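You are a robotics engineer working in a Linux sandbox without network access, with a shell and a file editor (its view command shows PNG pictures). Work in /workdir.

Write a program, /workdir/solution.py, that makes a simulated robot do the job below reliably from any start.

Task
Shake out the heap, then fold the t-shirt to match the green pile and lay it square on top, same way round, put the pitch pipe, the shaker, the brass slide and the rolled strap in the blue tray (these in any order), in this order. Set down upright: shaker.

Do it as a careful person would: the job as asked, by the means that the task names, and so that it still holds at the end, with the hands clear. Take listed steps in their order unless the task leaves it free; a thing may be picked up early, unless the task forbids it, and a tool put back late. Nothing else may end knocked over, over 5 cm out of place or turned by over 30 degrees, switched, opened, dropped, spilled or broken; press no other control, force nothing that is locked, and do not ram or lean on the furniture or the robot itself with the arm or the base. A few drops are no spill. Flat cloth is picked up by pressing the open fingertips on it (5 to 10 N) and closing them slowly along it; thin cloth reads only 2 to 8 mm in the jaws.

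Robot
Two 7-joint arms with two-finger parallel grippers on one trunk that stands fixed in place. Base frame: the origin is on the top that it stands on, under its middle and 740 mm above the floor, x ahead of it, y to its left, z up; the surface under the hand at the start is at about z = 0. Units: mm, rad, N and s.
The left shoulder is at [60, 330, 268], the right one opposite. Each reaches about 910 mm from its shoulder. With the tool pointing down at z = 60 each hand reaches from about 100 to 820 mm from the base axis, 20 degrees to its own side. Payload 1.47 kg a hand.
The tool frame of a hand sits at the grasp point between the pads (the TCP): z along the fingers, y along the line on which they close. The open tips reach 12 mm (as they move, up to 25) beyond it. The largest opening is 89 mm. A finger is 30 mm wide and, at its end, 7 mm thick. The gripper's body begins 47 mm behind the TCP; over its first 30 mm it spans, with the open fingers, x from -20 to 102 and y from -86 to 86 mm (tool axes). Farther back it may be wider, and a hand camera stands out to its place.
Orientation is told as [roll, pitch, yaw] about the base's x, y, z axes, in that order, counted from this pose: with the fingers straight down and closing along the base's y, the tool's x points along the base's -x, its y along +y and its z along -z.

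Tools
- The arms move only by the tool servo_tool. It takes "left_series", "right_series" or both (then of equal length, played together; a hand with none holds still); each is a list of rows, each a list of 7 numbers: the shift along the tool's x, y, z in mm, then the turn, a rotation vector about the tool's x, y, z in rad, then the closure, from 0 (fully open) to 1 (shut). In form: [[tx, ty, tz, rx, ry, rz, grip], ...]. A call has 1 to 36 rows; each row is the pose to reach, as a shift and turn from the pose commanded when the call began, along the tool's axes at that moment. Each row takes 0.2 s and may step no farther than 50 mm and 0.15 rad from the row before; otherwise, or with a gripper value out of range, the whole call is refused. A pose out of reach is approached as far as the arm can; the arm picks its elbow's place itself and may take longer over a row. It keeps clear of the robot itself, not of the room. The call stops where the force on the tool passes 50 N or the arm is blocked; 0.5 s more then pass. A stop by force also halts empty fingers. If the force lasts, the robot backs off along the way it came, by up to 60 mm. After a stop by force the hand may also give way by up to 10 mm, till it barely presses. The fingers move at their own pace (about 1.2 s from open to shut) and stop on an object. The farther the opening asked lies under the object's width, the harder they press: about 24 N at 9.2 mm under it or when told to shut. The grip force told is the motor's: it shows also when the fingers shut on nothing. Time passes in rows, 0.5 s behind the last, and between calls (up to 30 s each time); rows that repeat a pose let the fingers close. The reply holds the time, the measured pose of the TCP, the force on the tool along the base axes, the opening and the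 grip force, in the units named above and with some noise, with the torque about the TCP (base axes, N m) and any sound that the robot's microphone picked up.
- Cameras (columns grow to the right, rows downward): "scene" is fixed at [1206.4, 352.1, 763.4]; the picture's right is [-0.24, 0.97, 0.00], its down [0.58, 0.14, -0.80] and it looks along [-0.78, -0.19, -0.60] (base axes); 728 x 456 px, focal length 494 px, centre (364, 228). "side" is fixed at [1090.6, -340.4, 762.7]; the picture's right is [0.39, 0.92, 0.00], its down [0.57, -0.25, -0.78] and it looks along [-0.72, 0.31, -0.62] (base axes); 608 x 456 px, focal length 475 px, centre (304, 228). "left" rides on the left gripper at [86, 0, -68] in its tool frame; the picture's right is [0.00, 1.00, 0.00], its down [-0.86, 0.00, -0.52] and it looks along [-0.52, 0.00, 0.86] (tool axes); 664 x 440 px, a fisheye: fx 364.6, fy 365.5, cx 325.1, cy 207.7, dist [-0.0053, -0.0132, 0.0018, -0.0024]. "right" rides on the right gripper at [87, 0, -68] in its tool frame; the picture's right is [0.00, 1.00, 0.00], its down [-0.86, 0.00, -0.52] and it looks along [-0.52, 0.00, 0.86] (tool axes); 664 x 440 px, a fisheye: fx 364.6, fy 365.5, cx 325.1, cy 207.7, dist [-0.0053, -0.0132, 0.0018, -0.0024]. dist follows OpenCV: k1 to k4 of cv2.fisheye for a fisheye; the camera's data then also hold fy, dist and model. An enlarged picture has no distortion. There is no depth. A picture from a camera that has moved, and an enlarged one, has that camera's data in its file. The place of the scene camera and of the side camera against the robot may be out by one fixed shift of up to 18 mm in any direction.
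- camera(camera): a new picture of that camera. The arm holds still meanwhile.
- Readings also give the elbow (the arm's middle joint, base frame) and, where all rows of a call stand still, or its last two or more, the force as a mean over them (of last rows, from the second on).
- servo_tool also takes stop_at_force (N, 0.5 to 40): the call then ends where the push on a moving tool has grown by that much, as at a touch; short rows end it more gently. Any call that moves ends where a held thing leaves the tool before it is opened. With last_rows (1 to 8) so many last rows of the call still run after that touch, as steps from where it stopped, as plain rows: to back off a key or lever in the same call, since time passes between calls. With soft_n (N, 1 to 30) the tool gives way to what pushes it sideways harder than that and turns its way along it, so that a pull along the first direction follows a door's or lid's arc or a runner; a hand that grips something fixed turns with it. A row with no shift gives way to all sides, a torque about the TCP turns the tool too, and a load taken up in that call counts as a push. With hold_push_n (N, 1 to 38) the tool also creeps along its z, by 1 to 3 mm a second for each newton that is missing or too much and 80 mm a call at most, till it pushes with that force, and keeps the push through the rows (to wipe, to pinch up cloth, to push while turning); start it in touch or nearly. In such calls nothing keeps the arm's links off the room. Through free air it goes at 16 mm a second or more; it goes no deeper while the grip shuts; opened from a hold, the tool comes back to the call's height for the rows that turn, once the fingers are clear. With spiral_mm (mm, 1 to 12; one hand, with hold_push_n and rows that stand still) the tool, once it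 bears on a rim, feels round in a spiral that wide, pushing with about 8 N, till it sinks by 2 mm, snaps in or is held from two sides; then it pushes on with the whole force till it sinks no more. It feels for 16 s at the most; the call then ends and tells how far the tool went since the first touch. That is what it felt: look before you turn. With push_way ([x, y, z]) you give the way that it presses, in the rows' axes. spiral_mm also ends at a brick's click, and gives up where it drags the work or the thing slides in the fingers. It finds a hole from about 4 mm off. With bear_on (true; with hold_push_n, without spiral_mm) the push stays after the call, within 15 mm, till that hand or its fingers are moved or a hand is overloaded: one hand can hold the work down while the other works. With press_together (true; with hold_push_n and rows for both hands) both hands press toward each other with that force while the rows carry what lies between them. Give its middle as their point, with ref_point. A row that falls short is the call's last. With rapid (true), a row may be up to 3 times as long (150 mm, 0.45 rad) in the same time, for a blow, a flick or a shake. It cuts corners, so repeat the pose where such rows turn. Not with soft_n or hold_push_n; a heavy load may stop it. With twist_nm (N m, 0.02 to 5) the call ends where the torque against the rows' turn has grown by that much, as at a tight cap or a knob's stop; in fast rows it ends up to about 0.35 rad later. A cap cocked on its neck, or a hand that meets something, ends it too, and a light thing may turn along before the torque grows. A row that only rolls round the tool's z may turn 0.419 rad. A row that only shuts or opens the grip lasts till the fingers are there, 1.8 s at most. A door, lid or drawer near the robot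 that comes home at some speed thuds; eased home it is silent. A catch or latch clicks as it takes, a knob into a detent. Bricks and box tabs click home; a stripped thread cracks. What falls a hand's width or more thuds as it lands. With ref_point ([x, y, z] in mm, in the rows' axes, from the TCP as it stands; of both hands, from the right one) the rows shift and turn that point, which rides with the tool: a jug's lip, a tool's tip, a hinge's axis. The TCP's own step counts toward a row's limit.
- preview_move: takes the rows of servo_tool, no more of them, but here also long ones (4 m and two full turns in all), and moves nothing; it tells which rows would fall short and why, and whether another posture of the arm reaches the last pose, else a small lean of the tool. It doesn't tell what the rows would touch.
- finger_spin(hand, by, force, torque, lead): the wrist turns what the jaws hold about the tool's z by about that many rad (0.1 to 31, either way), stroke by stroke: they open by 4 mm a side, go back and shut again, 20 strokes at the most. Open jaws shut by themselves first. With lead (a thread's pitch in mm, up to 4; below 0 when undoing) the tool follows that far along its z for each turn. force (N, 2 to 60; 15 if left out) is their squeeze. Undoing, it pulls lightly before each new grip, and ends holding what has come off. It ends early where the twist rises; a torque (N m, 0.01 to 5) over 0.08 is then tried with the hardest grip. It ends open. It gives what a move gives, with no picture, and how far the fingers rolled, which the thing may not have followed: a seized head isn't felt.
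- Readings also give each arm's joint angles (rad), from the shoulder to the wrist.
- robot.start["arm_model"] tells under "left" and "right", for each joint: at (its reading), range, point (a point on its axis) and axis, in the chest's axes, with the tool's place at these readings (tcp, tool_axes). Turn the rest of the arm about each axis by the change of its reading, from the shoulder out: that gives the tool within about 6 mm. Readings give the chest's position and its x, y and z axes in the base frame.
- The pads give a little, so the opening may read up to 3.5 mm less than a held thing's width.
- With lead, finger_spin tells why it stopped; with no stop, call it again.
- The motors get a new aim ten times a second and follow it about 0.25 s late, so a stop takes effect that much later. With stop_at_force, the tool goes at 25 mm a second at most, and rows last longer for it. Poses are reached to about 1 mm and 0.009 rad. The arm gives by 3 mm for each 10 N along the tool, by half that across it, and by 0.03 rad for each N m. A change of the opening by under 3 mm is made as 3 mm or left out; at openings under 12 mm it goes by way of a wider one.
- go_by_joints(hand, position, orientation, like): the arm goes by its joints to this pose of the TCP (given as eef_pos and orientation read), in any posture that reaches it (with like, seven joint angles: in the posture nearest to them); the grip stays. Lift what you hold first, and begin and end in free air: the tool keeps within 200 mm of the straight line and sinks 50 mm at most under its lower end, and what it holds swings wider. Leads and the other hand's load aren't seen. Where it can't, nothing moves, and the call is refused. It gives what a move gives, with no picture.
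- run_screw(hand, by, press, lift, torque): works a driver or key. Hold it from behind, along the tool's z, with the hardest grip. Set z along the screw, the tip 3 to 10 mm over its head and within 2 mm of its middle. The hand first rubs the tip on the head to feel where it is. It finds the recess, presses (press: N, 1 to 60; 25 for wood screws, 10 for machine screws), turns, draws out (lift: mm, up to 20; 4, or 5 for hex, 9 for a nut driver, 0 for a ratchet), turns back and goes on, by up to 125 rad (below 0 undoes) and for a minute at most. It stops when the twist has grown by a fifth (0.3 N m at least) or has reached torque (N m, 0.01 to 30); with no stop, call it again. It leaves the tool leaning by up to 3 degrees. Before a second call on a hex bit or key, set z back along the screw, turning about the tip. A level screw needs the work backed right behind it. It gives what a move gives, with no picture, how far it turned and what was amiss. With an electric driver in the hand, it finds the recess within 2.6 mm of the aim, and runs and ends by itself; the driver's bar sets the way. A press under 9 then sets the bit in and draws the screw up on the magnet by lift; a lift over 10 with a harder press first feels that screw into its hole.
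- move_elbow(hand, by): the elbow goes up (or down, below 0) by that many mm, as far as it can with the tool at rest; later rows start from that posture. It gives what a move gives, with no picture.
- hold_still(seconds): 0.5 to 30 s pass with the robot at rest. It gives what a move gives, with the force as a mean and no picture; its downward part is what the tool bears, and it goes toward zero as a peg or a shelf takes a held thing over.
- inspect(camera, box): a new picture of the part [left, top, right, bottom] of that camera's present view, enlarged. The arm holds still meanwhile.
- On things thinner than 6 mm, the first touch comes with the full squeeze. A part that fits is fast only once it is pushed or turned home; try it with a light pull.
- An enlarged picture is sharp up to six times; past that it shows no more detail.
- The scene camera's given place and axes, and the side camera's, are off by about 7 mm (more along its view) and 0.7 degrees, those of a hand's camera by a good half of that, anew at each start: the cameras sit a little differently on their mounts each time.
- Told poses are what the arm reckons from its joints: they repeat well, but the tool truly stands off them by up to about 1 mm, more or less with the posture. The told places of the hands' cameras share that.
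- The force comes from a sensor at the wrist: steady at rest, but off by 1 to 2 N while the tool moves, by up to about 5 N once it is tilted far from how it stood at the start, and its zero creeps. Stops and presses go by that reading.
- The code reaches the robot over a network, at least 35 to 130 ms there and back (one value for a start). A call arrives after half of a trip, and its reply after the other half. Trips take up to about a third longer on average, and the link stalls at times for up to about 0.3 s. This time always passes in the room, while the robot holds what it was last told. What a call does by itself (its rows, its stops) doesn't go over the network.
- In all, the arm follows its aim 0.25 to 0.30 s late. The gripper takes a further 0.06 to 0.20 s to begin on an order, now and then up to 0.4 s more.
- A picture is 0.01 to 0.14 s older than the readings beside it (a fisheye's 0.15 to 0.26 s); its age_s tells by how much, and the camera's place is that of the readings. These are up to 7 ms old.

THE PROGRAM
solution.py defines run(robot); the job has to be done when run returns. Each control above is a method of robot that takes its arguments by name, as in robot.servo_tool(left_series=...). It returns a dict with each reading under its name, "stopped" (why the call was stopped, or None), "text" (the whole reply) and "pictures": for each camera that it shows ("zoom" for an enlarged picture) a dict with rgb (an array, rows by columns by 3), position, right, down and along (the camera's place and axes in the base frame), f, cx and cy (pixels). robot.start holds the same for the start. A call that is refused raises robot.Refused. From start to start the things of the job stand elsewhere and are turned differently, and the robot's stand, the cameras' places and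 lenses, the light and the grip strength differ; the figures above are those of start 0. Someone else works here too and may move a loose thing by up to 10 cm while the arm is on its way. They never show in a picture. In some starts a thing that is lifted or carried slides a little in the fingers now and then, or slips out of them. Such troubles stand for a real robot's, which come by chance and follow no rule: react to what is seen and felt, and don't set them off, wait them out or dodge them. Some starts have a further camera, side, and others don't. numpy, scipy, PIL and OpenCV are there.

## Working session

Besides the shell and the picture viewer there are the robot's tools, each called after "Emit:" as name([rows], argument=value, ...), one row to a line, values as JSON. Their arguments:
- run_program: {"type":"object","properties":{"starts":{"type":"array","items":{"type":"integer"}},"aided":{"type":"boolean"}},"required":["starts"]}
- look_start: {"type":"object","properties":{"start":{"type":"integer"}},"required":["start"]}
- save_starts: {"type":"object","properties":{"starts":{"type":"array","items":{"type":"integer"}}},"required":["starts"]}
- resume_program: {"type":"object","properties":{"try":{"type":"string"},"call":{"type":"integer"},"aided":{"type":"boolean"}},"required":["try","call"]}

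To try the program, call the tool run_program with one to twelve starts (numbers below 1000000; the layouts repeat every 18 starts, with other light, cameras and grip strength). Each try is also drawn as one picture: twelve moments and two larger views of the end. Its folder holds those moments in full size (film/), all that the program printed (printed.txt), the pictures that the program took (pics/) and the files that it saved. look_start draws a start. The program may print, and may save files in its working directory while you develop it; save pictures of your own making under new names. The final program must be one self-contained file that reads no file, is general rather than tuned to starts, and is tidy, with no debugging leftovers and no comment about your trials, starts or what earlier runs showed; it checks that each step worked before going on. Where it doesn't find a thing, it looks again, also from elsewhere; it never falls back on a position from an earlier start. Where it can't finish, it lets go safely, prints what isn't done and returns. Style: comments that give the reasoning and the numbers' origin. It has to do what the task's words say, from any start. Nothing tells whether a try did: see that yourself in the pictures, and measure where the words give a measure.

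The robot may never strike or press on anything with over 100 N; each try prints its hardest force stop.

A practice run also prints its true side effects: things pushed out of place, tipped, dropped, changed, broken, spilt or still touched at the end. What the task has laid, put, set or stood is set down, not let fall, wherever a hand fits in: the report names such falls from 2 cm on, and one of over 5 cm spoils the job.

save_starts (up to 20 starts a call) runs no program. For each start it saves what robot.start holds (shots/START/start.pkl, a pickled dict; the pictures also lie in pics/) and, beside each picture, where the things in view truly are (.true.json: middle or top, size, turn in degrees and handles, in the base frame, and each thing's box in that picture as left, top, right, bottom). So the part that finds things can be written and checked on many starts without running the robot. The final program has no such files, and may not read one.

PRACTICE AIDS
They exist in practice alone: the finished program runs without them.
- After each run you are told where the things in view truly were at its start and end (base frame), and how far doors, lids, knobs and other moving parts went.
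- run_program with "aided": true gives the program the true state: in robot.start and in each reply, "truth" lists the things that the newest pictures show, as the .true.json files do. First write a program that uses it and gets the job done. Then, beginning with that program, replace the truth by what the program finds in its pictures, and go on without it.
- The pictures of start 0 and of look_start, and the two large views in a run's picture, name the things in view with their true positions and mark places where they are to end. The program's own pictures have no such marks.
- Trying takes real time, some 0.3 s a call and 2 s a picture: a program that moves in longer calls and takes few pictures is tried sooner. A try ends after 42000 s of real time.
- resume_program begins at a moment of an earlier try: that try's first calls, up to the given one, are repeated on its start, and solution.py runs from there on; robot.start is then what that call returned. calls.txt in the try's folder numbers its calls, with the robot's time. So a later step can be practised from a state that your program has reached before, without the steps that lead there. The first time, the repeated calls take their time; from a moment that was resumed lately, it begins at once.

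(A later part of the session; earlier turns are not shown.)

View /workdir/viz/fing.jpg

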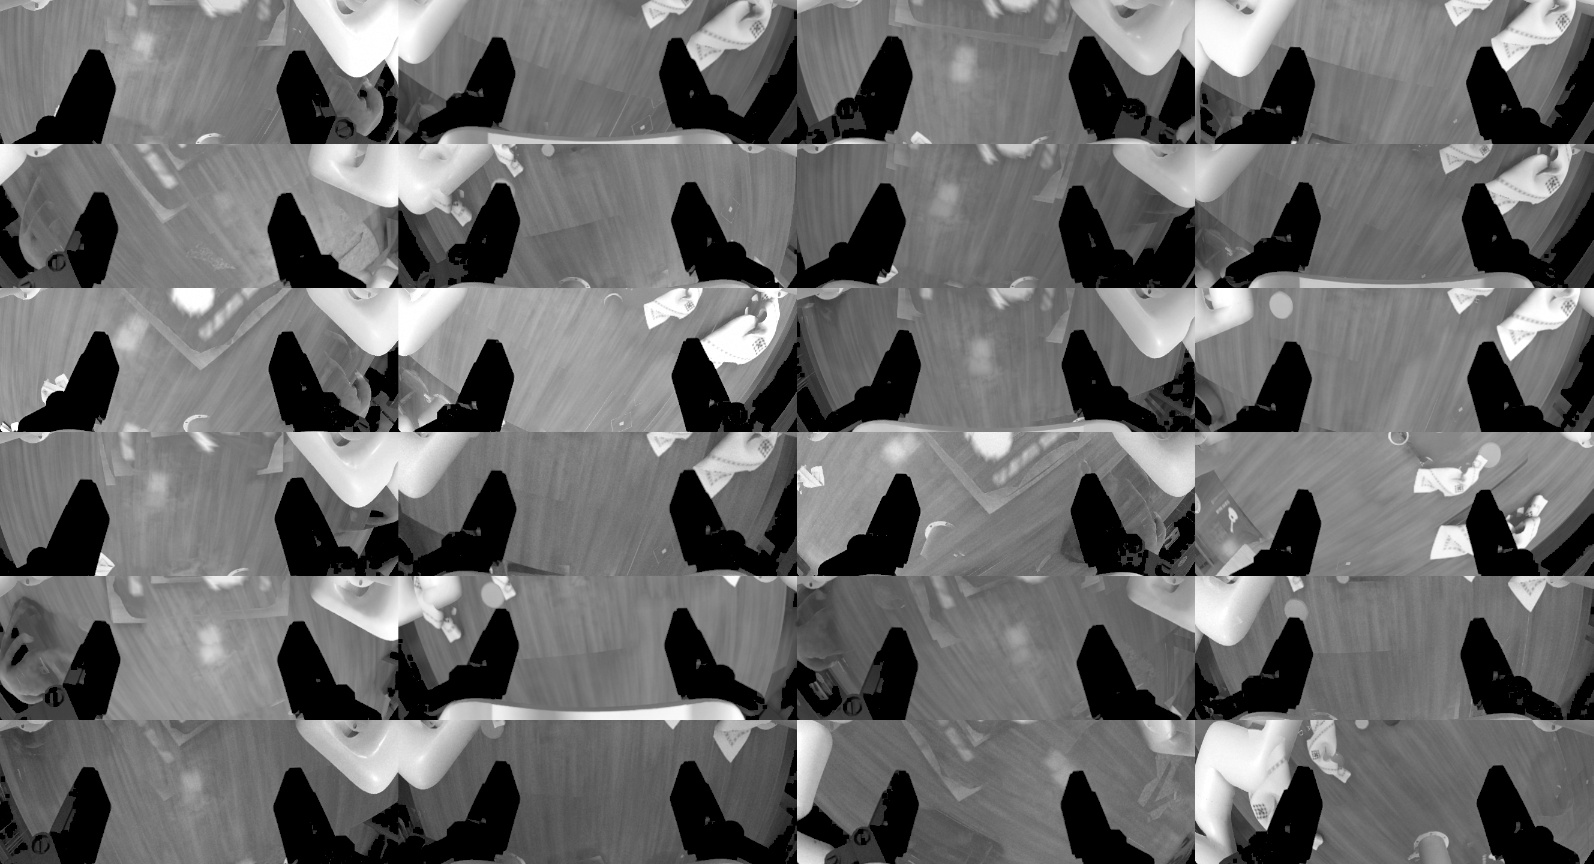

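```bash
cd /workdir; for s in 144 146 150 153 155 156 160; do echo == $s; grep -E "BENCH|STRIP|PACKET|LAID|HOLD|half |transfer" runs/016_start$s/log.txt | sed -E 's/([0-9]+\.[0-9])[0-9]+/\1/g; s/Box\(centre=array|axis=array//g' | cut -c1-260; done; grep -h HOLD runs/015_start*/log.txt | wc -l; for d in runs/015_start*; do echo $d $(grep -h HOLD $d/log.txt); done
```

```text
== 144
BENCH ([ 315.5, -247.7]), ([0.9, 0.3]), length=221.2, width=183.1) 48.5 123.4 722.0
STRIP ([480.1, 126.9 ]), ([ 1.  , -0.0]), length=428.4, width=169.7) [ 8.4 -1.3] [[95, -97], [92, -92], [87, -87], [86, -83], [81, -80], [75, -77], [70, -71]]
half 34.0 31.9 -19.0
HOLD 0.0 (-1, 0.1, 0) 0.0 (-1, 0.1, 0)
PACKET ([601.8, 122.3]), ([ 1.  , -0.0]), length=217.1, width=197.1) 22:29:48
transfer ([601.9, 125.1]), ([ 1.  , -0.0]), length=217.1, width=187.7) 185.0 [517.5 128.9   4.  ] [ 238.4 -270.7   58.5 ]
HOLD 0.1 (1, 0.4, 0) 0.0 (-1, 0.1, 0)
LAID ([ 311.3, -239.8]), ([0.9, 0.3]), length=217.6, width=214.0) [-110.6 -101.5] [107.4 112.5] ([ 314.7, -244.9]), ([0.9, 0.3]), length=221.0, width=183.7) 22:42:13
== 146
BENCH ([ 289.6, -469.6]), ([1.  , 0.0]), length=214.7, width=178.1) 48.3 -109.6 660.0
STRIP ([ 434.7, -109.9 ]), ([1.  , 0.0]), length=434.9, width=171.2) [7.7 0.1 ] [[96, -90], [94, -91], [87, -89], [84, -86], [81, -83], [80, -76], [75, -71]]
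half 36.6 20.0 -33.6
HOLD 0.0 (-1, 0.1, 0) 0.0 (-1, 0.1, 0)
PACKET ([ 552.9, -108.4]), ([1.  , 0.0]), length=221.4, width=202.8) 22:35:26
transfer ([ 552.9, -111.0]), ([0.9, 0.1 ]), length=221.4, width=188.3) 185.4 [ 469.9  -119.7    4.  ] [ 212.6 -475.0   58.3 ]
HOLD 0.5 (-1, 0.4, -0.4) 0.0 (-1, 0.1, 0)
LAID ([ 295.5, -465. ]), ([ 1., -0.]), length=215.0, width=207.9) [-101.9 -102.0] [114.6 109.3] ([ 289.8, -470.3]), ([1.  , 0.0]), length=214.7, width=177.8) 22:46:37
== 150
BENCH ([ 314.2, -310.6 ]), ([0.9, 0.2]), length=224.1, width=185.2) 48.2 69.1 728.0
STRIP ([473.5,  73.6]), ([1.  , 0.0]), length=436.8, width=171.3) [6.9 3.5] [[93, -95], [90, -90], [87, -83], [84, -86], [83, -85], [80, -82], [79, -77]]
half 38.8 29.4 -26.3
HOLD 0.0 (-1, 0.1, 0) 0.0 (-1, 0.1, 0)
PACKET ([601.7,  72.6]), ([1.  , 0.0]), length=229.3, width=212.2) 22:26:15
transfer ([601.7,  70.6]), ([1.  , 0.0]), length=229.3, width=199.8) 193.3 [514.6  68.5   4.  ] [ 232.6 -326.8   58.2 ]
HOLD 0.1 (-1, 0.4, 0) 0.0 (-1, 0.1, 0)
LAID ([ 310.0, -309.5]), ([0.9, 0.2]), length=222.4, width=219.8) [-114.1 -110.7] [108.4 109.2] ([ 312.4, -308.3]), ([0.9, 0.2]), length=223.6, width=185.4) 22:39:51
== 153
BENCH ([ 315.0, -443.4]), ([ 0.9, -0.3]), length=218.2, width=180.6) 48.3 -55.8 740.0
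STRIP ([470.0, -64.7]), ([ 1.  , -0.0]), length=427.8, width=159.7) [ 0.0 -8.9] [[95, -103], [91, -95], [83, -85], [79, -75], [75, -67], [67, -69], [55, -69]]
half 36.3 26.6 -26.6
HOLD 0.0 (-1, 0.1, 0) 0.0 (-1, 0.1, 0)
PACKET ([586.7, -72.4]), ([ 1.  , -0.0]), length=211.5, width=198.1) 22:29:46
transfer ([586.8, -68.0]), ([ 1.  , -0.0]), length=211.5, width=180.9) 182.2 [505.0 -65.5   4.  ] [ 239.2 -417.0   58.3 ]
HOLD 0.0 (-1, 0.1, 0) 0.0 (-1, 0.1, 0)
LAID ([ 309.8, -440.1]), ([ 0.9, -0.3]), length=220.7, width=209.0) [-114.8 -102.4] [105.8  106.7] ([ 313.5, -444.2]), ([ 0.9, -0.3]), length=218.2, width=180.5) 22:42:33
== 155
BENCH ([ 343.8, -465.8]), ([ 1.  , -0.0]), length=218.9, width=182.0) 48.0 -101.1 736.0
STRIP ([480.5 , -91.5]), ([1.  , 0.0]), length=439.0, width=179.9) [11.4  7.8] [[96, -97], [93, -95], [90, -90], [91, -87], [88, -88], [86, -87], [79, -84]]
half 44.9 20.0 -41.9
HOLD 0.0 (-1, 0.1, 0) 0.0 (-1, 0.1, 0)
PACKET ([600.6, -90.9]), ([1.  , 0.0]), length=220.8, width=205.0) 22:36:07
transfer ([600.6, -90.7]), ([ 1.  , -0.0]), length=220.8, width=200.3) 184.8 [514.4 -90.0   4.  ] [ 264.3 -460.1   58.1 ]
HOLD 0.1 (-1, 0.4, 0) 0.0 (-1, 0.1, 0)
LAID ([ 342.1, -466.9]), ([ 1.  , -0.0]), length=217.9, width=212.5) [-110.7 -106.8] [108.8 105.7] ([ 343.7 , -466.7]), ([ 1.  , -0.0]), length=219.3, width=182.3) 22:47:32
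== 156
BENCH ([ 324.0, -385.5]), ([0.9, 0.4 ]), length=220.8, width=182.6) 48.5 7.2 730.0
STRIP ([473.1 ,   9.4]), ([ 1.  , -0.0]), length=424.5, width=155.0) [ 1.9 -0.5] [[99, -106], [90, -94], [82, -83], [77, -71], [71, -68], [62, -64], [50, -59]]
half 33.8 35.0 -15.8
HOLD 0.0 (-1, 0.1, 0) 0.0 (-1, 0.1, 0)
PACKET ([589.8,  -1.6]), ([ 1.  , -0.0]), length=212.3, width=194.8) 22:42:33
transfer ([590.2,   4.8]), ([ 1.  , -0.0]), length=212.3, width=171.1) 184.8 [510.8  10.2   4.  ] [ 252.6 -417.6   58.6 ]
HOLD 0.6 (1, 0.7, -0.4) 0.0 (-1, 0.1, 0)
LAID ([ 322.5, -385.5]), ([0.9, 0.4]), length=218.1, width=212.4) [-112.7 -104.4] [105.7 107.8] ([ 326.2, -385.3]), ([0.9, 0.4 ]), length=220.8, width=182.3) 22:50:52
== 160
BENCH ([ 242.3 , -570.6]), ([ 0.9, -0.3]), length=211.6, width=174.9) 48.7 -187.8 620.0
STRIP ([ 397.6, -192.8]), ([ 1.  , -0.0]), length=421.0, width=174.3) [ 5.6 -4.7] [[98, -92], [94, -92], [86, -91], [85, -87], [83, -83], [80, -80], [84, -76]]
half 35.6 20.2 -32.4
HOLD 0.0 (-1, 0.1, 0) 0.5 (1, 0.4, 0.4)
PACKET ([ 506.1, -196.0]), ([ 1.  , -0.0]), length=196.3, width=199.8) 22:37:38
transfer ([ 506.1, -196.3]), ([1.  , 0.0]), length=196.3, width=190.1) 175.8 [ 439.7 -198.7    4.  ] [ 170.4 -547.6   58.7 ]
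HOLD 0.2 (1, 0.7, 0) 0.0 (-1, 0.1, 0)
LAID ([ 255.2, -578.2]), ([ 0.9, -0.3]), length=229.3, width=217.6) [ -99.9 -112.8 ] [131.0 105.1] ([ 242.2, -572.3]), ([ 0.9, -0.3]), length=211.8, width=174.7) 22:48:13
24
runs/015_start1 HOLD 0.04 (-1, 0.15, 0) 0.04 (-1, 0.15, 0) HOLD 0.04 (-1, 0.15, 0) 0.14 (1, 0.45, 0)
runs/015_start11 HOLD 0.04 (-1, 0.15, 0) 0.04 (-1, 0.15, 0) HOLD 0.13 (-1, 0.42, 0) 0.04 (-1, 0.15, 0)
runs/015_start12 HOLD 0.04 (-1, 0.15, 0) 0.04 (-1, 0.15, 0) HOLD 0.49 (-1, 0.3, -0.4) 0.04 (-1, 0.15, 0)
runs/015_start13 HOLD 0.04 (-1, 0.15, 0) 0.04 (-1, 0.15, 0) HOLD 0.04 (-1, 0.15, 0) 0.09 (-1, 0.3, 0)
runs/015_start14 HOLD 0.04 (-1, 0.15, 0) 0.04 (-1, 0.15, 0) HOLD 0.04 (-1, 0.15, 0) 0.04 (-1, 0.15, 0)
runs/015_start15 HOLD 0.04 (-1, 0.15, 0) 0.04 (-1, 0.15, 0) HOLD 0.04 (-1, 0.15, 0) 0.2 (-1, 0.15, 0)
runs/015_start16 HOLD 0.04 (-1, 0.15, 0) 0.58 (1, 0.6, 0.4) HOLD 0.24 (1, 0.6, 0) 0.09 (-1, 0.3, 0)
runs/015_start17 HOLD 0.04 (-1, 0.15, 0) 0.04 (-1, 0.15, 0) HOLD 0.04 (-1, 0.15, 0) 0.04 (-1, 0.15, 0)
runs/015_start3 HOLD 0.04 (-1, 0.15, 0) 0.04 (-1, 0.15, 0) HOLD 0.04 (-1, 0.15, 0) 0.04 (-1, 0.15, 0)
runs/015_start4 HOLD 0.04 (-1, 0.15, 0) 0.09 (-1, 0.3, 0) HOLD 0.04 (-1, 0.15, 0) 0.16 (-1, 0.15, 0)
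runs/015_start6 HOLD 0.04 (-1, 0.15, 0) 0.04 (-1, 0.15, 0) HOLD 0.13 (-1, 0.42, 0) 0.04 (-1, 0.15, 0)
runs/015_start7 HOLD 0.09 (-1, 0.3, 0) 0.18 (1, 0.6, 0) HOLD 0.04 (-1, 0.15, 0) 0.08 (-1, 0.15, 0)
```

```bash
cd /workdir; python3 dev/stages.py 016 viz/s.jpg 148 149 146 160
```

```text
(no output)
```

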